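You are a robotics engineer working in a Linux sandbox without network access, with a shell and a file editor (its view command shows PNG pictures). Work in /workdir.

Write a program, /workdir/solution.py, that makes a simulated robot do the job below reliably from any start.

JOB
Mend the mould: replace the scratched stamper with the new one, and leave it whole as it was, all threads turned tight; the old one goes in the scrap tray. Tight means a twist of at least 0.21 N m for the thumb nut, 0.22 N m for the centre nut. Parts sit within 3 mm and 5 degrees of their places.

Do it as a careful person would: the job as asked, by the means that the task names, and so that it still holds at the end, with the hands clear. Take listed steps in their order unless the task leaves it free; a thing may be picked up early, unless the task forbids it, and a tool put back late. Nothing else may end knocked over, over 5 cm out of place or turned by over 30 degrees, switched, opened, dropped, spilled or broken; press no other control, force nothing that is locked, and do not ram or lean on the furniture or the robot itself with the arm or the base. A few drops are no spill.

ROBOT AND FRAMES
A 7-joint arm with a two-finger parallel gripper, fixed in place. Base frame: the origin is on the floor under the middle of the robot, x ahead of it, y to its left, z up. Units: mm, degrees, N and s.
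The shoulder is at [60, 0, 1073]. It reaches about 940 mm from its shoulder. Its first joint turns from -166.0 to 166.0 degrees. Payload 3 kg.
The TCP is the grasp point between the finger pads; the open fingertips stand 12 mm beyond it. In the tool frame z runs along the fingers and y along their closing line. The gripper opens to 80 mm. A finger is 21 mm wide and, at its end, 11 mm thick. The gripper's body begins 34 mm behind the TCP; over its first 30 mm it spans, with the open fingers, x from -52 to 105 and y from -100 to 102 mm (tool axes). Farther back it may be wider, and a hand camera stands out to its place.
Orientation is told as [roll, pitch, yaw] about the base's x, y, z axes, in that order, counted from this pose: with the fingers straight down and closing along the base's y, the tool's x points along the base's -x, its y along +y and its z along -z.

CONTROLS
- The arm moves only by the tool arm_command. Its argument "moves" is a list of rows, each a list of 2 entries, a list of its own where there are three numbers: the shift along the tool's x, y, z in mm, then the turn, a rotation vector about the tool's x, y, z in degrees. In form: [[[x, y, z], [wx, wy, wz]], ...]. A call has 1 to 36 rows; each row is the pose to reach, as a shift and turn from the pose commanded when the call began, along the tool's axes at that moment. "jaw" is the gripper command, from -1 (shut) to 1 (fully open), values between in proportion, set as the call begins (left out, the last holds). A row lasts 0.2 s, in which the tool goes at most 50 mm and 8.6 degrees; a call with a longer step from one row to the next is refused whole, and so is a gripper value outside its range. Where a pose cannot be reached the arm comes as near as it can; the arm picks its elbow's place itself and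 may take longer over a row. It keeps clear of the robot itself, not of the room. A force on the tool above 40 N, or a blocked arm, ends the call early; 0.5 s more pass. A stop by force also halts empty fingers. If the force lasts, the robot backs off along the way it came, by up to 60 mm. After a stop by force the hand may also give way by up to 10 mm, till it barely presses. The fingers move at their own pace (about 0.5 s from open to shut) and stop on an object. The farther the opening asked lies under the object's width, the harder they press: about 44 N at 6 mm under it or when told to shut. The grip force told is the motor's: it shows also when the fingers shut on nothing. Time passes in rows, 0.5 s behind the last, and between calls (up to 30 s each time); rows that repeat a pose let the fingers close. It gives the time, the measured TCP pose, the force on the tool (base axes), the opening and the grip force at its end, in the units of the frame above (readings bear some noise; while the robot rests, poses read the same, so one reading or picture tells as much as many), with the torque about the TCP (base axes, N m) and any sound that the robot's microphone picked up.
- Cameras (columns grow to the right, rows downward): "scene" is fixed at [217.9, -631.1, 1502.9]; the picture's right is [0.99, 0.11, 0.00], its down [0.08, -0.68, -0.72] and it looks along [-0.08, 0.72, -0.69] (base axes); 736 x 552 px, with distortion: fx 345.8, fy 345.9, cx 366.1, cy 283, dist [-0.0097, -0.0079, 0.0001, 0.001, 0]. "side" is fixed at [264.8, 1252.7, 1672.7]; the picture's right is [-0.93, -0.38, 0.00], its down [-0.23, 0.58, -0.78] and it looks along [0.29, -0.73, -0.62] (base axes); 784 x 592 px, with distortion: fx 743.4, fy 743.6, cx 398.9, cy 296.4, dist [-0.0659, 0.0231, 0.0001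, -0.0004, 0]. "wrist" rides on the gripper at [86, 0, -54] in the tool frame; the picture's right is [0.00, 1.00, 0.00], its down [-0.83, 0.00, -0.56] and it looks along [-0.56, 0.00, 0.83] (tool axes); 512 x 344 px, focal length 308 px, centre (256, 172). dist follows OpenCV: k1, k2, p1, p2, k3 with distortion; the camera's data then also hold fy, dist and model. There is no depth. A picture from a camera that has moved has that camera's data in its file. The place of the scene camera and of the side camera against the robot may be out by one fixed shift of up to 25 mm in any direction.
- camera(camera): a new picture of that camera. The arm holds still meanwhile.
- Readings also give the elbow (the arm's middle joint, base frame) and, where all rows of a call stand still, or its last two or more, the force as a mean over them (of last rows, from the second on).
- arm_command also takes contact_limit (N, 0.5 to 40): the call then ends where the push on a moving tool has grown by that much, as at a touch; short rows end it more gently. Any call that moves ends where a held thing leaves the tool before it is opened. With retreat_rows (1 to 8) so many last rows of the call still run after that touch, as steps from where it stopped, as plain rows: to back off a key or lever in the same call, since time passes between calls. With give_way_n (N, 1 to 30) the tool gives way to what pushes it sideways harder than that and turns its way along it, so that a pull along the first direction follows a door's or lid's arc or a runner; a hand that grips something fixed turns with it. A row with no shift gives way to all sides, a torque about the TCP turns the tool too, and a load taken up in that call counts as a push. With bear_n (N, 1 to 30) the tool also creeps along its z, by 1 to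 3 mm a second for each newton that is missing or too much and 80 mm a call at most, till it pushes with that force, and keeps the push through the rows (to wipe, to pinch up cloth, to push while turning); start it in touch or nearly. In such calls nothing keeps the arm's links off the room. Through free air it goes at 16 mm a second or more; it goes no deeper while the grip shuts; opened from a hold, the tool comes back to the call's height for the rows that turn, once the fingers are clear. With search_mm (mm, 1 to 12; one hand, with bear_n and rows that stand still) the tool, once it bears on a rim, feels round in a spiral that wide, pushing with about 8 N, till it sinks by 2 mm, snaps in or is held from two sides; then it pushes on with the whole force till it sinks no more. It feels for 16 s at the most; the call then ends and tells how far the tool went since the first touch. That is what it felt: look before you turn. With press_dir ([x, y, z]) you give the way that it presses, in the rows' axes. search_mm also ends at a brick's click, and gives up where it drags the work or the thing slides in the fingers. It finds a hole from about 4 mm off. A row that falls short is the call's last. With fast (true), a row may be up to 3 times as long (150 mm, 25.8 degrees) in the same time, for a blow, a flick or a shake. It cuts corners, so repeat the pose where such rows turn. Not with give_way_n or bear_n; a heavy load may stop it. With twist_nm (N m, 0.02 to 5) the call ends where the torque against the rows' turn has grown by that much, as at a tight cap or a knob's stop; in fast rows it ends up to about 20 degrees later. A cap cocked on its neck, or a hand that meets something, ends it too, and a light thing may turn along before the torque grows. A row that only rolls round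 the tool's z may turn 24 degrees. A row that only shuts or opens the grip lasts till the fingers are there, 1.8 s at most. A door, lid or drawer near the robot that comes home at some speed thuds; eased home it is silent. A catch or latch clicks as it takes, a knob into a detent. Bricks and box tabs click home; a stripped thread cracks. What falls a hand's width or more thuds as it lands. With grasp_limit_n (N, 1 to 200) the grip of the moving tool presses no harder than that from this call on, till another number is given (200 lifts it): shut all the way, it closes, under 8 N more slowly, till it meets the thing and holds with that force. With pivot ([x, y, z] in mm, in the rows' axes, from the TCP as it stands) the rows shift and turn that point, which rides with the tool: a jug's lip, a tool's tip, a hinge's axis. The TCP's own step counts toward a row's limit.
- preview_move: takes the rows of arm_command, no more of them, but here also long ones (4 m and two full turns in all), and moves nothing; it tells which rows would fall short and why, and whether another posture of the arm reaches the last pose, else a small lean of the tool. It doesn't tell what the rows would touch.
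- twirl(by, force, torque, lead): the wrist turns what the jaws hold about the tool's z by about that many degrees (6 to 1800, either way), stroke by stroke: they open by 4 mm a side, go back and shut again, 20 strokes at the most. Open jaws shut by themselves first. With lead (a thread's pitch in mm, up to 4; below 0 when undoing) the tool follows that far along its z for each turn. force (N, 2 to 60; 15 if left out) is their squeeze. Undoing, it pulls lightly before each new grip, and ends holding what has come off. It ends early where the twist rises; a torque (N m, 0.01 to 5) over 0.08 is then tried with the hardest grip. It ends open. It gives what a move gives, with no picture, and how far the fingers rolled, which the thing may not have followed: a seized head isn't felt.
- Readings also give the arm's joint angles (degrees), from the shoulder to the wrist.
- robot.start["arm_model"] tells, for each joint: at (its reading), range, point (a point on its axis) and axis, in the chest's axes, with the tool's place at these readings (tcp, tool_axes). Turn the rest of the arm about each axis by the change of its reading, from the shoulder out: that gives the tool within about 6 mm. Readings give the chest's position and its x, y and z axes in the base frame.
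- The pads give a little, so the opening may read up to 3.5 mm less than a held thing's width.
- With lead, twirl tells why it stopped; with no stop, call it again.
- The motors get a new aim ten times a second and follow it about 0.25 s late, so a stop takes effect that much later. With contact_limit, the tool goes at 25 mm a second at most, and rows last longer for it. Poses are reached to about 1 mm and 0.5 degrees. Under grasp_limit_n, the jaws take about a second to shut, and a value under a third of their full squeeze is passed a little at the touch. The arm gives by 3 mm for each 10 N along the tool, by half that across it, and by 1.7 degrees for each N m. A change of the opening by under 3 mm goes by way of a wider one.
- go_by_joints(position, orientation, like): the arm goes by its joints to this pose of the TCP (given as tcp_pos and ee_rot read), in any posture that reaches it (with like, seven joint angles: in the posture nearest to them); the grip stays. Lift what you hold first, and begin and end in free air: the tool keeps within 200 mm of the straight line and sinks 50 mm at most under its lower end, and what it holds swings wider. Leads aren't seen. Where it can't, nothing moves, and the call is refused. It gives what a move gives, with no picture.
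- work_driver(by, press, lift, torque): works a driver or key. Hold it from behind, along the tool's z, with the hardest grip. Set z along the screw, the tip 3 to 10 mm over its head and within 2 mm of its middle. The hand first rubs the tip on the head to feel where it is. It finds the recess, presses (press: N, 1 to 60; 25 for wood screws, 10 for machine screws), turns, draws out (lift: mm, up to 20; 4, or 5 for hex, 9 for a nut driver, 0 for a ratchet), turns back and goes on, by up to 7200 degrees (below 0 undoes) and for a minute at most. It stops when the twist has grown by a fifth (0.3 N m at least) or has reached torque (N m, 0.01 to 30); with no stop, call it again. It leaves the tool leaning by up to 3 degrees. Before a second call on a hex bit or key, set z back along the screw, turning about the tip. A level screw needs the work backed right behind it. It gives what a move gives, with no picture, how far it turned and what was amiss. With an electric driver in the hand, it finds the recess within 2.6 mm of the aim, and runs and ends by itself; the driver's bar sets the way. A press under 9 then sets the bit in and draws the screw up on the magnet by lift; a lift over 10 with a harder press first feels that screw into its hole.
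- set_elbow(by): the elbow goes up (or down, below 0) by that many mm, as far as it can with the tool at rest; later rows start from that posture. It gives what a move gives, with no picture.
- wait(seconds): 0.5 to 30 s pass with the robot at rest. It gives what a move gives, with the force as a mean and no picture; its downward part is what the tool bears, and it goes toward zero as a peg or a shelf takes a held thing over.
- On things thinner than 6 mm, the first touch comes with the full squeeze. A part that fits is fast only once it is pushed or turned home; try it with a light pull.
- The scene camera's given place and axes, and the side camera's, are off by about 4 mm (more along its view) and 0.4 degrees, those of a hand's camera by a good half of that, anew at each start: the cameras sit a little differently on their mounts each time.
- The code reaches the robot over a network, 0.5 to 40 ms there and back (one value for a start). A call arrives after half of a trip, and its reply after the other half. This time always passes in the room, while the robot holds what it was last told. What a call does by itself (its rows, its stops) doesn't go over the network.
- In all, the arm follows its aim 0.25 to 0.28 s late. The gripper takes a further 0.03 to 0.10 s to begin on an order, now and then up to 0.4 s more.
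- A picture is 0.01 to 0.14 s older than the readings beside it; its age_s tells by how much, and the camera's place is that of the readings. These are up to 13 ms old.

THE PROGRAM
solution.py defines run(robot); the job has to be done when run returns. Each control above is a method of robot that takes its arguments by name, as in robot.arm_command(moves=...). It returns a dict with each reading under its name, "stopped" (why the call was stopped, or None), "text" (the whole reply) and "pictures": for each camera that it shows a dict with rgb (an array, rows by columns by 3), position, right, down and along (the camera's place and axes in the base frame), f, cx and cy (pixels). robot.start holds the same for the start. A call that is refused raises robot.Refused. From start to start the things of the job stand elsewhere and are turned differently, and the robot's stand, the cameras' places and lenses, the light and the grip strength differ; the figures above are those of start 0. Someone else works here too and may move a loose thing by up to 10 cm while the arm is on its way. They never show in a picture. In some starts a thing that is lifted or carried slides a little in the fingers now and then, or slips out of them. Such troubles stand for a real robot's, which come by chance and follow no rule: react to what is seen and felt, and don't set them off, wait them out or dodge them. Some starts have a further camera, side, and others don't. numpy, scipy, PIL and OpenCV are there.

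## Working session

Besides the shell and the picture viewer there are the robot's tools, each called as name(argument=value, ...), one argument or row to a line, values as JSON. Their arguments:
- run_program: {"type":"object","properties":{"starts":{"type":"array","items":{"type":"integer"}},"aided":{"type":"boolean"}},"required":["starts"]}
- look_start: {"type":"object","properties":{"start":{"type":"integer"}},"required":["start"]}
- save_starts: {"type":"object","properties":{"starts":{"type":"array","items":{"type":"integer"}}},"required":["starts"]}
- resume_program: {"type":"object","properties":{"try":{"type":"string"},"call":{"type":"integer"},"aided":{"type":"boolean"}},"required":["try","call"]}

Start 0 reads:
time: 0.0
tcp_pos: [404.2, 307.6, 1061.8]
ee_rot: [0.0, -0.1, 0.0]
force: [-0.1, 0.2, 1.2]
ft_torque: [0.04, 0.03, 0.0]
gripper_width: 80.0
finger_force: 0.0
joint angles: [41.8, -14.1, 0.0, 135.6, 0.0, 58.5, 41.8]
elbow: [62.8, 4.0, 1399.4]
chest position: [0.7, 0.6, 1072.9]
chest axes: [[1.0, -0.0004, 0.0], [0.0004, 1.0, 0.0], [0.0, 0.0, 1.0]]
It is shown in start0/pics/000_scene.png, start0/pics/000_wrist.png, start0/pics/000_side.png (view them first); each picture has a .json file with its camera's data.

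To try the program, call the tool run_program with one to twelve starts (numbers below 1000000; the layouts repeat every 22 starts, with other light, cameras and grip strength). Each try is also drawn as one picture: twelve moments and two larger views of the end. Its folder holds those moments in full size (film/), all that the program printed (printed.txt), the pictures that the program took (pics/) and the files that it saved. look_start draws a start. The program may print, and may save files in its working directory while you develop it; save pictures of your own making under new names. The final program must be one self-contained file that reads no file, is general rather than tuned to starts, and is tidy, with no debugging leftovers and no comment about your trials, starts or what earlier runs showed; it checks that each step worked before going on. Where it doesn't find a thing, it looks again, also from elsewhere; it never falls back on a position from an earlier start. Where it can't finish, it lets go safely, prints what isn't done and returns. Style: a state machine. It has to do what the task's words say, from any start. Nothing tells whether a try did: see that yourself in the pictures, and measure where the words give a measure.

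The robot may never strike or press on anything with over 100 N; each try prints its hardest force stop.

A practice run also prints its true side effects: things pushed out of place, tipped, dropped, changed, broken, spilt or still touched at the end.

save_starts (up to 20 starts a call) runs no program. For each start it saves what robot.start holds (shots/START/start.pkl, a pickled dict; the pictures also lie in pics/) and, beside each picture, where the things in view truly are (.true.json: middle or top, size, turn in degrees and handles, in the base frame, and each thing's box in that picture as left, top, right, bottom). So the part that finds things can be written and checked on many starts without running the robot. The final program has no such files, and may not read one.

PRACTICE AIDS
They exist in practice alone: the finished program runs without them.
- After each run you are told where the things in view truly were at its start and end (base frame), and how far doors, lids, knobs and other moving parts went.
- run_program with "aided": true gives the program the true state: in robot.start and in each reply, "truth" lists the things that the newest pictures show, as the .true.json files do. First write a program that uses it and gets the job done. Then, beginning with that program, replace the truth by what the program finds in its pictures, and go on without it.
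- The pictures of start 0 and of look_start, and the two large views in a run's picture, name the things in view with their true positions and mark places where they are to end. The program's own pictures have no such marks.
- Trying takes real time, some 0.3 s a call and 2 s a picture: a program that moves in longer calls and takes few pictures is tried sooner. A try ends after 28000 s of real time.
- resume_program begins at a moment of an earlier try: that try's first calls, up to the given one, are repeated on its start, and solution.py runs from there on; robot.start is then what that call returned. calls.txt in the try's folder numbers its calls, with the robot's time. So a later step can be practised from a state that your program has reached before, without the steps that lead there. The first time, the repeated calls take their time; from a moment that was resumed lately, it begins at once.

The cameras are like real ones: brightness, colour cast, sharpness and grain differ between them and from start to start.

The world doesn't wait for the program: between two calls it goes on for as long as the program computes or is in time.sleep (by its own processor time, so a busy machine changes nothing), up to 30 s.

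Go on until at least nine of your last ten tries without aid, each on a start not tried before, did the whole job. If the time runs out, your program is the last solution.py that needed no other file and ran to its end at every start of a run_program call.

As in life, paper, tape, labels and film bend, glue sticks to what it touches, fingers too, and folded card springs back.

```bash
cd /workdir; ls -laR . | head -60; cat start0/pics/*.json; nproc; free -g; python3 -c "import cv2, numpy, scipy; print(cv2.__version__, numpy.__version__, scipy.__version__)"
```

```text
.:
total 16
drwxr-xr-x  4 agent agent 4096 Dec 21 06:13 .
drwxr-xr-x 22 root  root  4096 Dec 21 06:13 ..
drwxr-xr-x  2 agent agent 4096 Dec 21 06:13 pics
drwxr-xr-x  3 agent agent 4096 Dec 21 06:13 start0

./pics:
total 8
drwxr-xr-x 2 agent agent 4096 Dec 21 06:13 .
drwxr-xr-x 4 agent agent 4096 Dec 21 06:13 ..

./start0:
total 12
drwxr-xr-x 3 agent agent 4096 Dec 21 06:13 .
drwxr-xr-x 4 agent agent 4096 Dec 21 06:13 ..
drwxr-xr-x 2 agent agent 4096 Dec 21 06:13 pics

./start0/pics:
total 1336
drwxr-xr-x 2 agent agent   4096 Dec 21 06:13 .
drwxr-xr-x 3 agent agent   4096 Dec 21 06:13 ..
-rw-r--r-- 1 agent agent    273 Jan  1  1970 000_scene.json
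-rw-r--r-- 1 agent agent 527091 Jan  1  1970 000_scene.png
-rw-r--r-- 1 agent agent    277 Jan  1  1970 000_side.json
-rw-r--r-- 1 agent agent 570120 Jan  1  1970 000_side.png
-rw-r--r-- 1 agent agent    195 Jan  1  1970 000_wrist.json
-rw-r--r-- 1 agent agent 242713 Jan  1  1970 000_wrist.png
{"position": [217.9, -631.1, 1502.9], "right": [0.9937, 0.1122, 0.0], "down": [0.0773, -0.6844, -0.725], "along": [-0.0814, 0.7204, -0.6887], "f": 345.8, "cx": 366.1, "cy": 283.0, "fy": 345.9, "dist": [-0.0097, -0.0079, 0.0001, 0.001, 0], "model": "radial", "age_s": 0.103}{"position": [264.8, 1252.7, 1672.7], "right": [-0.9269, -0.3752, 0.0], "down": [-0.2334, 0.5767, -0.7829], "along": [0.2937, -0.7257, -0.6222], "f": 743.4, "cx": 398.9, "cy": 296.4, "fy": 743.6, "dist": [-0.0659, 0.0231, 0.0001, -0.0004, 0], "model": "radial", "age_s": 0.115}{"position": [319.4, 307.2, 1117.7], "right": [0.0015, 1.0, -0.0009], "down": [0.8268, -0.0008, 0.5624], "along": [0.5624, -0.0015, -0.8268], "f": 307.9, "cx": 256.0, "cy": 172.0, "age_s": 0.048}2
               total        used        free      shared  buff/cache   available
Mem:               3           0           3           0           0           3
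Swap:              0           0           0
4.12.0 2.3.5 1.16.1
```

View /workdir/start0/pics/000_scene.png

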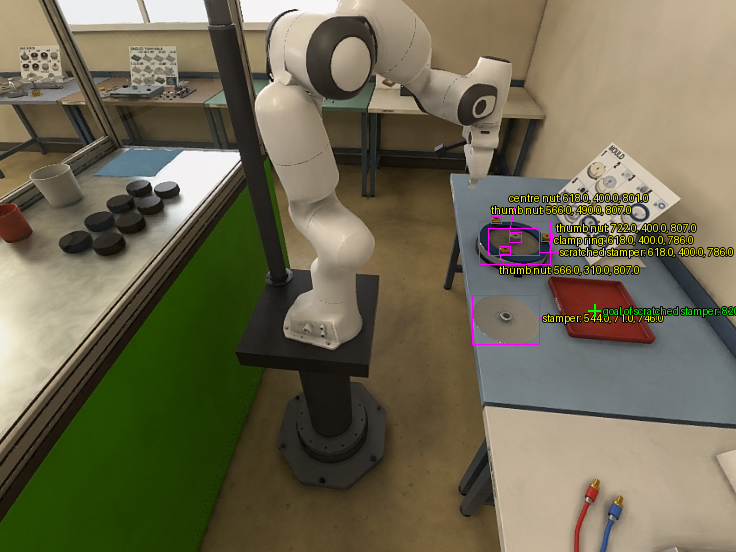

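View /workdir/start0/pics/000_wrist.png

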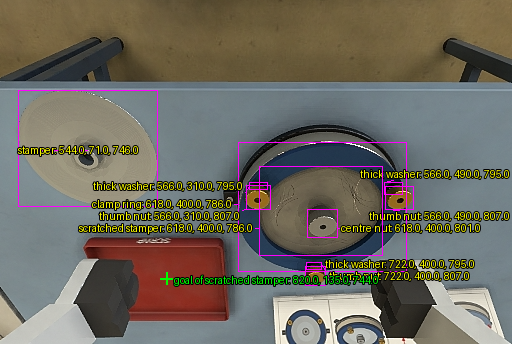

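View /workdir/start0/pics/000_side.png

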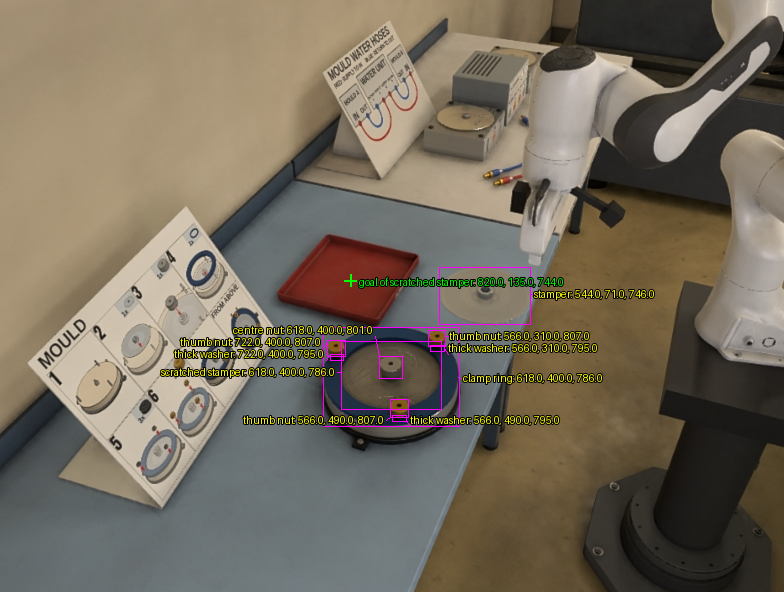

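save_starts(
  starts=[0,1,2,3,4,5,6,7,8,9,10,11,12,13,14,15,16,17,18,19],
)

```text
shots/0: start.pkl, pics/000_scene.true.json, pics/000_wrist.true.json, pics/000_side.true.json
shots/1: start.pkl, pics/000_scene.true.json, pics/000_wrist.true.json, pics/000_side.true.json
shots/2: start.pkl, pics/000_scene.true.json, pics/000_wrist.true.json, pics/000_side.true.json
shots/3: start.pkl, pics/000_scene.true.json, pics/000_wrist.true.json, pics/000_side.true.json
shots/4: start.pkl, pics/000_scene.true.json, pics/000_wrist.true.json, pics/000_side.true.json
shots/5: start.pkl, pics/000_scene.true.json, pics/000_wrist.true.json, pics/000_side.true.json
shots/6: start.pkl, pics/000_scene.true.json, pics/000_wrist.true.json, pics/000_side.true.json
shots/7: start.pkl, pics/000_scene.true.json, pics/000_wrist.true.json, pics/000_side.true.json
shots/8: start.pkl, pics/000_scene.true.json, pics/000_wrist.true.json, pics/000_side.true.json
shots/9: start.pkl, pics/000_scene.true.json, pics/000_wrist.true.json, pics/000_side.true.json
shots/10: start.pkl, pics/000_scene.true.json, pics/000_wrist.true.json, pics/000_side.true.json
shots/11: start.pkl, pics/000_scene.true.json, pics/000_wrist.true.json, pics/000_side.true.json
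shots/12: start.pkl, pics/000_scene.true.json, pics/000_wrist.true.json, pics/000_side.true.json
shots/13: start.pkl, pics/000_scene.true.json, pics/000_wrist.true.json, pics/000_side.true.json
shots/14: start.pkl, pics/000_scene.true.json, pics/000_wrist.true.json, pics/000_side.true.json
shots/15: start.pkl, pics/000_scene.true.json, pics/000_wrist.true.json, pics/000_side.true.json
shots/16: start.pkl, pics/000_scene.true.json, pics/000_wrist.true.json, pics/000_side.true.json
shots/17: start.pkl, pics/000_scene.true.json, pics/000_wrist.true.json, pics/000_side.true.json
shots/18: start.pkl, pics/000_scene.true.json, pics/000_wrist.true.json, pics/000_side.true.json
shots/19: start.pkl, pics/000_scene.true.json, pics/000_wrist.true.json, pics/000_side.true.json
```

save_starts(
  starts=[20,21],
)

```text
shots/20: start.pkl, pics/000_scene.true.json, pics/000_wrist.true.json, pics/000_side.true.json
shots/21: start.pkl, pics/000_scene.true.json, pics/000_wrist.true.json, pics/000_side.true.json
```

```bash
cd /workdir; ls shots/0 shots/0/pics; cat shots/0/pics/000_wrist.true.json; echo; cat shots/0/pics/000_side.true.json; echo; python3 -c "
import pickle
s=pickle.load(open('shots/0/start.pkl','rb'))
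for k,v in s.items():
    if k!='pictures': print(k,v)
for k,v in s['pictures'].items(): print(k,{a:b for a,b in v.items() if a!='rgb'})
"
```

```text
shots/0:
pics
start.pkl

shots/0/pics:
000_scene.json
000_scene.png
000_scene.true.json
000_side.json
000_side.png
000_side.true.json
000_wrist.json
000_wrist.png
000_wrist.true.json
{"time_s": 0.0, "things": [{"name": "stamper", "centre": [544.0, 71.0, 746.0], "size": [188.0, 188.0, 13.0], "yaw": -151.0, "tilt": 0, "foot_top_z": [740.0, 753.0], "box": [18, 90, 157, 206]}, {"name": "clamp ring", "centre": [618.0, 400.0, 786.0], "size": [234.0, 234.0, 10.0], "yaw": -90.0, "tilt": 0, "foot_top_z": [781.0, 791.0], "box": [238, 142, 406, 271]}, {"name": "thick washer", "centre": [722.0, 400.0, 795.0], "size": [24.0, 24.0, 8.0], "yaw": -90.0, "tilt": 0, "foot_top_z": [791.0, 799.0], "box": [306, 262, 321, 269]}, {"name": "thick washer", "centre": [566.0, 490.0, 795.0], "size": [24.0, 24.0, 8.0], "yaw": -90.0, "tilt": 0, "foot_top_z": [791.0, 799.0], "box": [384, 182, 402, 194]}, {"name": "thick washer", "centre": [566.0, 310.0, 795.0], "size": [24.0, 24.0, 8.0], "yaw": -90.0, "tilt": 0, "foot_top_z": [791.0, 799.0], "box": [249, 182, 267, 189]}, {"name": "thumb nut", "centre": [722.0, 400.0, 807.0], "size": [30.0, 30.0, 16.0], "yaw": -90.0, "tilt": 0, "foot_top_z": [799.0, 815.0], "box": [305, 266, 325, 285]}, {"name": "thumb nut", "centre": [566.0, 490.0, 807.0], "size": [30.0, 30.0, 16.0], "yaw": -90.0, "tilt": 0, "foot_top_z": [799.0, 815.0], "box": [385, 186, 413, 209]}, {"name": "thumb nut", "centre": [566.0, 310.0, 807.0], "size": [30.0, 30.0, 16.0], "yaw": -90.0, "tilt": 0, "foot_top_z": [799.0, 815.0], "box": [246, 185, 270, 209]}, {"name": "centre nut", "centre": [618.0, 400.0, 801.0], "size": [38.0, 38.0, 16.0], "yaw":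 -90.0, "tilt": 0, "foot_top_z": [793.0, 809.0], "box": [307, 209, 337, 237]}, {"name": "scratched stamper", "centre": [618.0, 400.0, 786.0], "size": [188.0, 188.0, 13.0], "yaw": -90.0, "tilt": 0, "foot_top_z": [780.0, 793.0], "box": [259, 166, 382, 255]}, {"name": "scrap tray", "top": [820.0, 135.0, 744.0], "size": [224.0, 214.0], "yaw": -90.0}]}
{"time_s": 0.0, "things": [{"name": "stamper", "centre": [544.0, 71.0, 746.0], "size": [188.0, 188.0, 13.0], "yaw": -151.0, "tilt": 0, "foot_top_z": [740.0, 753.0], "box": [439, 267, 530, 324]}, {"name": "clamp ring", "centre": [618.0, 400.0, 786.0], "size": [234.0, 234.0, 10.0], "yaw": -90.0, "tilt": 0, "foot_top_z": [781.0, 791.0], "box": [323, 327, 459, 426]}, {"name": "thick washer", "centre": [722.0, 400.0, 795.0], "size": [24.0, 24.0, 8.0], "yaw": -90.0, "tilt": 0, "foot_top_z": [791.0, 799.0], "box": [330, 354, 343, 360]}, {"name": "thick washer", "centre": [566.0, 490.0, 795.0], "size": [24.0, 24.0, 8.0], "yaw": -90.0, "tilt": 0, "foot_top_z": [791.0, 799.0], "box": [392, 415, 406, 421]}, {"name": "thick washer", "centre": [566.0, 310.0, 795.0], "size": [24.0, 24.0, 8.0], "yaw": -90.0, "tilt": 0, "foot_top_z": [791.0, 799.0], "box": [430, 345, 444, 351]}, {"name": "thumb nut", "centre": [722.0, 400.0, 807.0], "size": [30.0, 30.0, 16.0], "yaw": -90.0, "tilt": 0, "foot_top_z": [799.0, 815.0], "box": [327, 340, 345, 356]}, {"name": "thumb nut", "centre": [566.0, 490.0, 807.0], "size": [30.0, 30.0, 16.0], "yaw": -90.0, "tilt": 0, "foot_top_z": [799.0, 815.0], "box": [390, 399, 408, 417]}, {"name": "thumb nut", "centre": [566.0, 310.0, 807.0], "size": [30.0, 30.0, 16.0], "yaw": -90.0, "tilt": 0, "foot_top_z": [799.0, 815.0], "box": [428, 330, 445, 346]}, {"name": "centre nut", "centre": [618.0, 400.0, 801.0], "size": [38.0,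 38.0, 16.0], "yaw": -90.0, "tilt": 0, "foot_top_z": [793.0, 809.0], "box": [379, 356, 402, 378]}, {"name": "scratched stamper", "centre": [618.0, 400.0, 786.0], "size": [188.0, 188.0, 13.0], "yaw": -90.0, "tilt": 0, "foot_top_z": [780.0, 793.0], "box": [341, 341, 441, 409]}, {"name": "scrap tray", "top": [820.0, 135.0, 744.0], "size": [224.0, 214.0], "yaw": -90.0}]}
stopped None
text time: 0.0
tcp_pos: [404.2, 307.6, 1061.8]
ee_rot: [0.0, -0.1, 0.0]
force: [-0.1, 0.2, 1.2]
ft_torque: [0.04, 0.03, 0.0]
gripper_width: 80.0
finger_force: 0.0
joint angles: [41.8, -14.1, 0.0, 135.6, 0.0, 58.5, 41.8]
elbow: [62.8, 4.0, 1399.4]
chest position: [0.7, 0.6, 1072.9]
chest axes: [[1.0, -0.0004, 0.0], [0.0004, 1.0, 0.0], [0.0, 0.0, 1.0]]
time 0.0
tcp_pos [404.2, 307.6, 1061.8]
ee_rot [0.0, -0.1, 0.0]
force [-0.1, 0.2, 1.2]
ft_torque [0.04, 0.03, 0.0]
gripper_width 80.0
finger_force 0.0
joint angles [41.8, -14.1, 0.0, 135.6, 0.0, 58.5, 41.8]
elbow [62.8, 4.0, 1399.4]
chest position [0.7, 0.6, 1072.9]
chest axes [[1.0, -0.0004, 0.0], [0.0004, 1.0, 0.0], [0.0, 0.0, 1.0]]
scene {'position': array([ 217.9, -631.1, 1502.9]), 'right': array([0.9937, 0.1122, 0.    ]), 'down': array([ 0.0773, -0.6844, -0.725 ]), 'along': array([-0.0814,  0.7204, -0.6887]), 'f': 345.8, 'cx': 366.1, 'cy': 283.0, 'fy': 345.9, 'dist': array([-0.0097, -0.0079,  0.0001,  0.001 ,  0.    ]), 'model': 'radial', 'age_s': 0.103}
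wrist {'position': array([ 319.4,  307.2, 1117.7]), 'right': array([ 1.5e-03,  1.0e+00, -9.0e-04]), 'down': array([ 8.268e-01, -8.000e-04,  5.624e-01]), 'along': array([ 0.5624, -0.0015, -0.8268]), 'f': 307.9, 'cx': 256.0, 'cy': 172.0, 'age_s': 0.048}
side {'position': array([ 264.8, 1252.7, 1672.7]), 'right': array([-0.9269, -0.3752,  0.    ]), 'down': array([-0.2334,  0.5767, -0.7829]), 'along': array([ 0.2937, -0.7257, -0.6222]), 'f': 743.4, 'cx': 398.9, 'cy': 296.4, 'fy': 743.6, 'dist': array([-0.0659,  0.0231,  0.0001, -0.0004,  0.    ]), 'model': 'radial', 'age_s': 0.115}
```

```bash
cd /workdir; cat > lay.py <<'E'
import json,pickle,glob,numpy as np
for s in range(22):
    st=pickle.load(open(f'shots/{s}/start.pkl','rb'))
    th={}
    for f in glob.glob(f'shots/{s}/pics/*.true.json'):
        for t in json.load(open(f))['things']:
            th[(t['name'],tuple(t.get('centre',t.get('top'))))]=t
    print('==',s,st['tcp_pos'],st['ee_rot'],st['joint angles'],st['chest position'],list(st['pictures']),[ (np.round(p['position']).tolist(),p['rgb'].shape, p['f']) for p in st['pictures'].values()])
    print('   ','; '.join(f"{k[0]} {[int(v) for v in k[1]]} {[int(v) for v in t['size']]} y{t['yaw']:.0f}" for k,t in sorted(th.items())))
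E
python3 lay.py
python3 - <<'E'
import cv2,numpy as np
for cam in ['scene','wrist']:
    ims=[cv2.resize(cv2.imread(f'/workdir/shots/{s}/pics/000_{cam}.png'),(490,368) if cam=='scene' else (490,330),interpolation=cv2.INTER_AREA) for s in range(22)]
    ims+= [ims[0]*0]*2
    for h in range(2):
        cv2.imwrite(f'/tmp/{cam}{h}.png',np.vstack([np.hstack(ims[h*12+r*4:h*12+r*4+4]) for r in range(3)]))
E
```

```text
== 0 [404.2, 307.6, 1061.8] [0.0, -0.1, 0.0] [41.8, -14.1, 0.0, 135.6, 0.0, 58.5, 41.8] [0.7, 0.6, 1072.9] ['scene', 'wrist', 'side'] [([218.0, -631.0, 1503.0], (552, 736, 3), 345.8), ([319.0, 307.0, 1118.0], (344, 512, 3), 307.9), ([265.0, 1253.0, 1673.0], (592, 784, 3), 743.4)]
    centre nut [618, 400, 801] [38, 38, 16] y-90; clamp ring [618, 400, 786] [234, 234, 10] y-90; scrap tray [820, 135, 744] [224, 214] y-90; scratched stamper [618, 400, 786] [188, 188, 13] y-90; stamper [544, 71, 746] [188, 188, 13] y-151; thick washer [566, 310, 795] [24, 24, 8] y-90; thick washer [566, 490, 795] [24, 24, 8] y-90; thick washer [722, 400, 795] [24, 24, 8] y-90; thumb nut [566, 310, 807] [30, 30, 16] y-90; thumb nut [566, 490, 807] [30, 30, 16] y-90; thumb nut [722, 400, 807] [30, 30, 16] y-90
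== 1 [211.9, 429.5, 1080.6] [0.0, 0.0, 0.0] [70.2, -16.2, 0.4, 134.9, 0.1, 61.2, 70.5] [-0.5, -0.4, 1072.7] ['scene', 'wrist', 'side'] [([394.0, 498.0, 1496.0], (552, 736, 3), 333.5), ([127.0, 430.0, 1135.0], (344, 512, 3), 307.9), ([312.0, 1128.0, 1412.0], (592, 784, 3), 675.2)]
    centre nut [468, 450, 801] [38, 38, 16] y-90; clamp ring [468, 450, 786] [234, 234, 10] y-90; scrap tray [670, 185, 744] [224, 214] y-90; scratched stamper [468, 450, 786] [188, 188, 13] y-90; stamper [380, 220, 746] [188, 188, 13] y24; thick washer [416, 360, 795] [24, 24, 8] y-90; thick washer [416, 540, 795] [24, 24, 8] y-90; thick washer [572, 450, 795] [24, 24, 8] y-90; thumb nut [416, 360, 807] [30, 30, 16] y-90; thumb nut [416, 540, 807] [30, 30, 16] y-90; thumb nut [572, 450, 807] [30, 30, 16] y-90
== 2 [335.4, 442.9, 1056.9] [0.1, 0.1, 0.0] [57.9, -3.7, 0.3, 125.1, 0.0, 58.6, 58.2] [-0.4, 1.1, 1073.6] ['scene', 'wrist', 'side'] [([398.0, -478.0, 1507.0], (552, 736, 3), 392.9), ([249.0, 442.0, 1110.0], (344, 512, 3), 307.9), ([485.0, -316.0, 1368.0], (592, 784, 3), 603.7)]
    centre nut [568, 450, 801] [38, 38, 16] y-90; clamp ring [568, 450, 786] [234, 234, 10] y-90; scrap tray [770, 185, 744] [224, 214] y-90; scratched stamper [568, 450, 786] [188, 188, 13] y-90; stamper [470, 220, 746] [188, 188, 13] y46; thick washer [516, 360, 795] [24, 24, 8] y-90; thick washer [516, 540, 795] [24, 24, 8] y-90; thick washer [672, 450, 795] [24, 24, 8] y-90; thumb nut [516, 360, 807] [30, 30, 16] y-90; thumb nut [516, 540, 807] [30, 30, 16] y-90; thumb nut [672, 450, 807] [30, 30, 16] y-90
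== 3 [424.8, 362.9, 1009.4] [0.0, 0.0, 0.0] [44.8, -1.2, 0.1, 129.7, 0.0, 51.5, 44.9] [0.4, -0.2, 1073.0] ['scene', 'wrist', 'side'] [([66.0, -632.0, 1350.0], (552, 736, 3), 330.6), ([340.0, 365.0, 1063.0], (344, 512, 3), 307.9), ([398.0, -296.0, 1399.0], (592, 784, 3), 611.0)]
    centre nut [618, 400, 801] [38, 38, 16] y-90; clamp ring [618, 400, 786] [234, 234, 10] y-90; scrap tray [820, 135, 744] [224, 214] y-90; scratched stamper [618, 400, 786] [188, 188, 13] y-90; stamper [523, 194, 746] [188, 188, 13] y-11; thick washer [566, 310, 795] [24, 24, 8] y-90; thick washer [566, 490, 795] [24, 24, 8] y-90; thick washer [722, 400, 795] [24, 24, 8] y-90; thumb nut [566, 310, 807] [30, 30, 16] y-90; thumb nut [566, 490, 807] [30, 30, 16] y-90; thumb nut [722, 400, 807] [30, 30, 16] y-90
== 4 [207.8, 345.7, 1088.2] [0.0, 0.0, -0.2] [65.9, -31.4, 0.8, 146.8, 0.5, 64.6, 66.4] [0.2, -0.3, 1073.1] ['scene', 'wrist', 'side'] [([66.0, -633.0, 1508.0], (552, 736, 3), 365.0), ([122.0, 345.0, 1143.0], (344, 512, 3), 307.9), ([-0.0, 1007.0, 1085.0], (592, 784, 3), 605.8)]
    centre nut [518, 400, 801] [38, 38, 16] y-90; clamp ring [518, 400, 786] [234, 234, 10] y-90; scrap tray [720, 135, 744] [224, 214] y-90; scratched stamper [518, 400, 786] [188, 188, 13] y-90; stamper [432, 129, 746] [188, 188, 13] y-24; thick washer [466, 310, 795] [24, 24, 8] y-90; thick washer [466, 490, 795] [24, 24, 8] y-90; thick washer [622, 400, 795] [24, 24, 8] y-90; thumb nut [466, 310, 807] [30, 30, 16] y-90; thumb nut [466, 490, 807] [30, 30, 16] y-90; thumb nut [622, 400, 807] [30, 30, 16] y-90
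== 5 [446.1, -57.0, 1102.9] [0.0, 0.0, -0.2] [-6.6, -29.2, -1.7, 142.9, -0.9, 66.3, -7.7] [0.5, 0.0, 1073.9] ['scene', 'wrist', 'side'] [([47.0, -628.0, 1508.0], (552, 736, 3), 313.1), ([359.0, -59.0, 1157.0], (344, 512, 3), 307.9), ([121.0, 1185.0, 1782.0], (592, 784, 3), 743.4)]
    centre nut [518, 400, 801] [38, 38, 16] y-90; clamp ring [518, 400, 786] [234, 234, 10] y-90; scrap tray [720, 135, 744] [224, 214] y-90; scratched stamper [518, 400, 786] [188, 188, 13] y-90; stamper [451, 158, 746] [188, 188, 13] y-152; thick washer [466, 310, 795] [24, 24, 8] y-90; thick washer [466, 490, 795] [24, 24, 8] y-90; thick washer [622, 400, 795] [24, 24, 8] y-90; thumb nut [466, 310, 807] [30, 30, 16] y-90; thumb nut [466, 490, 807] [30, 30, 16] y-90; thumb nut [622, 400, 807] [30, 30, 16] y-90
== 6 [438.8, 114.5, 1071.8] [0.0, 0.0, 0.1] [14.9, -26.6, 1.7, 145.5, 0.9, 61.1, 16.0] [0.3, 0.4, 1073.9] ['scene', 'wrist', 'side'] [([228.0, 495.0, 1496.0], (552, 736, 3), 396.6), ([352.0, 113.0, 1126.0], (344, 512, 3), 307.9), ([57.0, 944.0, 1476.0], (592, 784, 3), 589.5)]
    centre nut [568, 550, 801] [38, 38, 16] y-90; clamp ring [568, 550, 786] [234, 234, 10] y-90; scrap tray [770, 285, 744] [224, 214] y-90; scratched stamper [568, 550, 786] [188, 188, 13] y-90; stamper [496, 336, 746] [188, 188, 13] y138; thick washer [516, 460, 795] [24, 24, 8] y-90; thick washer [516, 640, 795] [24, 24, 8] y-90; thick washer [672, 550, 795] [24, 24, 8] y-90; thumb nut [516, 460, 807] [30, 30, 16] y-90; thumb nut [516, 640, 807] [30, 30, 16] y-90; thumb nut [672, 550, 807] [30, 30, 16] y-90
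== 7 [296.7, -321.3, 1115.1] [0.0, 0.0, 0.0] [-52.1, -28.2, -1.3, 140.5, -0.7, 67.8, -53.0] [-1.1, 0.2, 1072.5] ['scene', 'wrist', 'side'] [([225.0, -643.0, 1496.0], (552, 736, 3), 334.3), ([210.0, -319.0, 1168.0], (344, 512, 3), 307.9), ([1104.0, -56.0, 1106.0], (592, 784, 3), 642.5)]
    centre nut [500, -468, 801] [38, 38, 16] y-180; clamp ring [500, -468, 786] [234, 234, 10] y-180; scrap tray [235, -670, 744] [224, 214] y-180; scratched stamper [500, -468, 786] [188, 188, 13] y-180; stamper [221, -425, 746] [188, 188, 13] y-166; thick washer [410, -416, 795] [24, 24, 8] y-180; thick washer [500, -572, 795] [24, 24, 8] y-180; thick washer [590, -416, 795] [24, 24, 8] y180; thumb nut [410, -416, 807] [30, 30, 16] y-180; thumb nut [500, -572, 807] [30, 30, 16] y-180; thumb nut [590, -416, 807] [30, 30, 16] y-180
== 8 [61.0, 377.7, 1060.6] [0.1, 0.1, -0.1] [71.7, -30.8, 17.0, 149.5, 10.0, 60.4, 81.5] [0.5, 0.1, 1073.5] ['scene', 'wrist', 'side'] [([404.0, -477.0, 1349.0], (552, 736, 3), 330.5), ([-24.0, 378.0, 1115.0], (344, 512, 3), 307.9), ([58.0, 1022.0, 1449.0], (592, 784, 3), 743.4)]
    centre nut [468, 550, 801] [38, 38, 16] y-90; clamp ring [468, 550, 786] [234, 234, 10] y-90; scrap tray [670, 285, 744] [224, 214] y-90; scratched stamper [468, 550, 786] [188, 188, 13] y-90; stamper [366, 309, 746] [188, 188, 13] y122; thick washer [416, 460, 795] [24, 24, 8] y-90; thick washer [416, 640, 795] [24, 24, 8] y-90; thick washer [572, 550, 795] [24, 24, 8] y-90; thumb nut [416, 460, 807] [30, 30, 16] y-90; thumb nut [416, 640, 807] [30, 30, 16] y-90; thumb nut [572, 550, 807] [30, 30, 16] y-90
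== 9 [389.0, 403.8, 1059.8] [0.0, 0.0, 0.0] [50.2, -4.0, 0.6, 125.0, 0.0, 59.0, 50.8] [0.3, 1.0, 1073.1] ['scene', 'wrist', 'side'] [([234.0, -487.0, 1343.0], (552, 736, 3), 329.7), ([302.0, 402.0, 1114.0], (344, 512, 3), 307.9), ([415.0, 1497.0, 1661.0], (592, 784, 3), 743.4)]
    centre nut [468, 550, 801] [38, 38, 16] y-90; clamp ring [468, 550, 786] [234, 234, 10] y-90; scrap tray [670, 285, 744] [224, 214] y-90; scrap tray [670, 285, 751] [235, 225, 22] y-90; scratched stamper [468, 550, 786] [188, 188, 13] y-90; stamper [380, 264, 746] [188, 188, 13] y171; thick washer [416, 460, 795] [24, 24, 8] y-90; thick washer [416, 640, 795] [24, 24, 8] y-90; thick washer [572, 550, 795] [24, 24, 8] y-90; thumb nut [416, 460, 807] [30, 30, 16] y-90; thumb nut [416, 640, 807] [30, 30, 16] y-90; thumb nut [572, 550, 807] [30, 30, 16] y-90
== 10 [386.5, 58.1, 1114.6] [-0.1, 0.1, 0.1] [16.0, -41.4, -4.9, 149.8, -3.4, 71.6, 13.4] [-0.9, -0.5, 1072.4] ['scene', 'wrist', 'side'] [([219.0, 488.0, 1497.0], (552, 736, 3), 312.7), ([300.0, 59.0, 1168.0], (344, 512, 3), 307.9), ([155.0, 1062.0, 1434.0], (592, 784, 3), 615.8)]
    centre nut [568, 500, 801] [38, 38, 16] y-90; clamp ring [568, 500, 786] [234, 234, 10] y-90; scrap tray [770, 235, 744] [224, 214] y-90; scratched stamper [568, 500, 786] [188, 188, 13] y-90; stamper [483, 286, 746] [188, 188, 13] y-5; thick washer [516, 410, 795] [24, 24, 8] y-90; thick washer [516, 590, 795] [24, 24, 8] y-90; thick washer [672, 500, 795] [24, 24, 8] y-90; thumb nut [516, 410, 807] [30, 30, 16] y-90; thumb nut [516, 590, 807] [30, 30, 16] y-90; thumb nut [672, 500, 807] [30, 30, 16] y-90
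== 11 [435.5, 211.2, 1079.5] [-0.1, 0.0, 0.0] [27.6, -20.4, 1.6, 139.0, 0.6, 61.3, 28.8] [0.3, -0.2, 1073.6] ['scene', 'wrist', 'side'] [([416.0, 639.0, 1344.0], (552, 736, 3), 297.2), ([351.0, 212.0, 1133.0], (344, 512, 3), 307.9), ([70.0, 1008.0, 1356.0], (592, 784, 3), 608.8)]
    centre nut [568, 450, 801] [38, 38, 16] y-90; clamp ring [568, 450, 786] [234, 234, 10] y-90; scrap tray [770, 185, 744] [224, 214] y-90; scratched stamper [568, 450, 786] [188, 188, 13] y-90; stamper [500, 227, 746] [188, 188, 13] y-153; thick washer [516, 360, 795] [24, 24, 8] y-90; thick washer [516, 540, 795] [24, 24, 8] y-90; thick washer [672, 450, 795] [24, 24, 8] y-90; thumb nut [516, 360, 807] [30, 30, 16] y-90; thumb nut [516, 540, 807] [30, 30, 16] y-90; thumb nut [672, 450, 807] [30, 30, 16] y-90
== 12 [428.9, -31.8, 1025.6] [0.1, 0.0, 0.1] [-3.6, -28.4, -1.3, 154.1, -0.8, 54.3, -4.3] [0.6, 0.4, 1072.0] ['scene', 'wrist', 'side'] [([238.0, 640.0, 1345.0], (552, 736, 3), 350.9), ([343.0, -32.0, 1081.0], (344, 512, 3), 307.9), ([-41.0, 1089.0, 1493.0], (592, 784, 3), 743.4)]
    centre nut [618, 350, 801] [38, 38, 16] y-90; clamp ring [618, 350, 786] [234, 234, 10] y-90; scrap tray [820, 85, 744] [224, 214] y-90; scratched stamper [618, 350, 786] [188, 188, 13] y-90; stamper [570, 32, 746] [188, 188, 13] y-88; thick washer [566, 260, 795] [24, 24, 8] y-90; thick washer [566, 440, 795] [24, 24, 8] y-90; thick washer [722, 350, 795] [24, 24, 8] y-90; thumb nut [566, 260, 807] [30, 30, 16] y-90; thumb nut [566, 440, 807] [30, 30, 16] y-90; thumb nut [722, 350, 807] [30, 30, 16] y-90
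== 13 [417.6, -117.3, 1087.2] [0.0, 0.0, 0.0] [-16.9, -31.5, -1.1, 147.1, -0.6, 64.4, -17.6] [0.0, -0.3, 1073.3] ['scene', 'wrist', 'side'] [([396.0, 632.0, 1503.0], (552, 736, 3), 309.9), ([332.0, -117.0, 1142.0], (344, 512, 3), 307.9), ([45.0, 919.0, 1125.0], (592, 784, 3), 611.6)]
    centre nut [618, 400, 801] [38, 38, 16] y-90; clamp ring [618, 400, 786] [234, 234, 10] y-90; scrap tray [820, 135, 744] [224, 214] y-90; scratched stamper [618, 400, 786] [188, 188, 13] y-90; stamper [569, 157, 746] [188, 188, 13] y103; thick washer [566, 310, 795] [24, 24, 8] y-90; thick washer [566, 490, 795] [24, 24, 8] y-90; thick washer [722, 400, 795] [24, 24, 8] y-90; thumb nut [566, 310, 807] [30, 30, 16] y-90; thumb nut [566, 490, 807] [30, 30, 16] y-90; thumb nut [722, 400, 807] [30, 30, 16] y-90
== 14 [374.8, -29.7, 1069.3] [-0.1, 0.0, 0.0] [10.7, -44.4, -14.6, 157.3, -11.1, 66.5, 4.6] [-0.4, 0.2, 1073.1] ['scene', 'wrist', 'side'] [([69.0, -634.0, 1354.0], (552, 736, 3), 365.6), ([289.0, -30.0, 1124.0], (344, 512, 3), 307.9), ([325.0, 1105.0, 1344.0], (592, 784, 3), 651.2)]
    centre nut [468, 500, 801] [38, 38, 16] y-90; clamp ring [468, 500, 786] [234, 234, 10] y-90; scrap tray [670, 235, 744] [224, 214] y-90; scratched stamper [468, 500, 786] [188, 188, 13] y-90; stamper [418, 250, 746] [188, 188, 13] y-93; thick washer [416, 410, 795] [24, 24, 8] y-90; thick washer [416, 590, 795] [24, 24, 8] y-90; thick washer [572, 500, 795] [24, 24, 8] y-90; thumb nut [416, 410, 807] [30, 30, 16] y-90; thumb nut [416, 590, 807] [30, 30, 16] y-90; thumb nut [572, 500, 807] [30, 30, 16] y-90
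== 15 [366.9, 325.4, 1067.1] [0.0, 0.0, 0.0] [46.6, -17.0, 0.2, 137.7, 0.0, 59.2, 46.7] [0.4, -0.4, 1073.7] ['scene', 'wrist', 'side'] [([56.0, -478.0, 1348.0], (552, 736, 3), 312.5), ([282.0, 326.0, 1121.0], (344, 512, 3), 307.9), ([297.0, 982.0, 1334.0], (592, 784, 3), 619.3)]
    centre nut [618, 350, 801] [38, 38, 16] y-90; clamp ring [618, 350, 786] [234, 234, 10] y-90; scrap tray [820, 85, 744] [224, 214] y-90; scratched stamper [618, 350, 786] [188, 188, 13] y-90; stamper [543, 84, 746] [188, 188, 13] y-99; thick washer [566, 260, 795] [24, 24, 8] y-90; thick washer [566, 440, 795] [24, 24, 8] y-90; thick washer [722, 350, 795] [24, 24, 8] y-90; thumb nut [566, 260, 807] [30, 30, 16] y-90; thumb nut [566, 440, 807] [30, 30, 16] y-90; thumb nut [722, 350, 807] [30, 30, 16] y-90
== 16 [477.3, -42.4, 1068.0] [-0.1, 0.0, 0.0] [-4.2, -22.0, -1.4, 142.2, -0.6, 59.8, -5.2] [-0.9, 1.2, 1073.0] ['scene', 'wrist', 'side'] [([405.0, 636.0, 1500.0], (552, 736, 3), 376.1), ([392.0, -42.0, 1122.0], (344, 512, 3), 307.9), ([22.0, 843.0, 1333.0], (592, 784, 3), 600.6)]
    centre nut [568, 450, 801] [38, 38, 16] y-90; clamp ring [568, 450, 786] [234, 234, 10] y-90; scrap tray [770, 185, 744] [224, 214] y-90; scratched stamper [568, 450, 786] [188, 188, 13] y-90; stamper [488, 214, 746] [188, 188, 13] y77; thick washer [516, 360, 795] [24, 24, 8] y-90; thick washer [516, 540, 795] [24, 24, 8] y-90; thick washer [672, 450, 795] [24, 24, 8] y-90; thumb nut [516, 360, 807] [30, 30, 16] y-90; thumb nut [516, 540, 807] [30, 30, 16] y-90; thumb nut [672, 450, 807] [30, 30, 16] y-90
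== 17 [466.1, 132.8, 1051.9] [0.0, 0.1, -0.1] [18.0, -19.4, 0.2, 142.4, 0.0, 57.1, 18.2] [0.6, 1.1, 1072.0] ['scene', 'wrist', 'side'] [([398.0, 635.0, 1500.0], (552, 736, 3), 332.3), ([381.0, 132.0, 1105.0], (344, 512, 3), 307.9), ([-204.0, 1258.0, 1109.0], (592, 784, 3), 743.4)]
    centre nut [518, 350, 801] [38, 38, 16] y-90; clamp ring [518, 350, 786] [234, 234, 10] y-90; scrap tray [720, 85, 744] [224, 214] y-90; scrap tray [720, 85, 751] [235, 225, 22] y-90; scratched stamper [518, 350, 786] [188, 188, 13] y-90; stamper [449, 103, 746] [188, 188, 13] y50; thick washer [466, 260, 795] [24, 24, 8] y-90; thick washer [466, 440, 795] [24, 24, 8] y-90; thick washer [622, 350, 795] [24, 24, 8] y-90; thumb nut [466, 260, 807] [30, 30, 16] y-90; thumb nut [466, 440, 807] [30, 30, 16] y-90; thumb nut [622, 350, 807] [30, 30, 16] y-90
== 18 [178.4, 400.0, 1108.6] [0.0, 0.0, 0.0] [72.5, -24.4, 0.9, 138.4, 0.4, 66.1, 73.1] [-0.2, -0.6, 1072.3] ['scene', 'wrist', 'side'] [([219.0, -479.0, 1505.0], (552, 736, 3), 388.5), ([94.0, 400.0, 1162.0], (344, 512, 3), 307.9), ([505.0, 1466.0, 1572.0], (592, 784, 3), 743.4)]
    centre nut [618, 400, 801] [38, 38, 16] y-90; clamp ring [618, 400, 786] [234, 234, 10] y-90; scrap tray [820, 135, 744] [224, 214] y-90; scratched stamper [618, 400, 786] [188, 188, 13] y-90; stamper [554, 161, 746] [188, 188, 13] y-113; thick washer [566, 310, 795] [24, 24, 8] y-90; thick washer [566, 490, 795] [24, 24, 8] y-90; thick washer [722, 400, 795] [24, 24, 8] y-90; thumb nut [566, 310, 807] [30, 30, 16] y-90; thumb nut [566, 490, 807] [30, 30, 16] y-90; thumb nut [722, 400, 807] [30, 30, 16] y-90
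== 19 [457.0, 34.1, 1082.8] [0.0, 0.0, 0.0] [4.1, -26.8, 0.8, 144.1, 0.4, 62.7, 4.6] [-0.2, -1.1, 1072.6] ['scene', 'wrist', 'side'] [([395.0, 489.0, 1338.0], (552, 736, 3), 289.6), ([372.0, 35.0, 1136.0], (344, 512, 3), 307.9), ([311.0, 1001.0, 1384.0], (592, 784, 3), 639.8)]
    centre nut [568, 400, 801] [38, 38, 16] y-90; clamp ring [568, 400, 786] [234, 234, 10] y-90; scrap tray [770, 135, 744] [224, 214] y-90; scratched stamper [568, 400, 786] [188, 188, 13] y-90; stamper [496, 182, 746] [188, 188, 13] y84; thick washer [516, 310, 795] [24, 24, 8] y-90; thick washer [516, 490, 795] [24, 24, 8] y-90; thick washer [672, 400, 795] [24, 24, 8] y-90; thumb nut [516, 310, 807] [30, 30, 16] y-90; thumb nut [516, 490, 807] [30, 30, 16] y-90; thumb nut [672, 400, 807] [30, 30, 16] y-90
== 20 [419.1, 174.6, 1105.3] [0.0, 0.0, -0.1] [25.7, -27.6, 0.2, 141.3, 0.1, 66.3, 25.9] [0.1, 0.3, 1073.2] ['scene', 'wrist', 'side'] [([397.0, 495.0, 1496.0], (552, 736, 3), 388.0), ([334.0, 176.0, 1159.0], (344, 512, 3), 307.9), ([559.0, 1234.0, 1410.0], (592, 784, 3), 625.0)]
    centre nut [468, 500, 801] [38, 38, 16] y-90; clamp ring [468, 500, 786] [234, 234, 10] y-90; scrap tray [670, 235, 744] [224, 214] y-90; scrap tray [670, 235, 751] [235, 225, 22] y-90; scratched stamper [468, 500, 786] [188, 188, 13] y-90; stamper [431, 239, 746] [188, 188, 13] y-88; thick washer [416, 410, 795] [24, 24, 8] y-90; thick washer [416, 590, 795] [24, 24, 8] y-90; thick washer [572, 500, 795] [24, 24, 8] y-90; thumb nut [416, 410, 807] [30, 30, 16] y-90; thumb nut [416, 590, 807] [30, 30, 16] y-90; thumb nut [572, 500, 807] [30, 30, 16] y-90
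== 21 [388.1, 403.7, 1034.8] [0.1, 0.0, 0.0] [50.4, -2.4, 0.5, 127.1, 0.0, 55.3, 50.9] [1.0, -1.2, 1072.7] ['scene', 'wrist', 'side'] [([236.0, -486.0, 1346.0], (552, 736, 3), 367.3), ([303.0, 404.0, 1088.0], (344, 512, 3), 307.9), ([336.0, -502.0, 1107.0], (592, 784, 3), 656.7)]
    centre nut [668, 350, 801] [38, 38, 16] y-90; clamp ring [668, 350, 786] [234, 234, 10] y-90; scrap tray [870, 85, 744] [224, 214] y-90; scratched stamper [668, 350, 786] [188, 188, 13] y-90; stamper [616, 39, 746] [188, 188, 13] y167; thick washer [616, 260, 795] [24, 24, 8] y-90; thick washer [616, 440, 795] [24, 24, 8] y-90; thick washer [772, 350, 795] [24, 24, 8] y-90; thumb nut [616, 260, 807] [30, 30, 16] y-90; thumb nut [616, 440, 807] [30, 30, 16] y-90; thumb nut [772, 350, 807] [30, 30, 16] y-90
```

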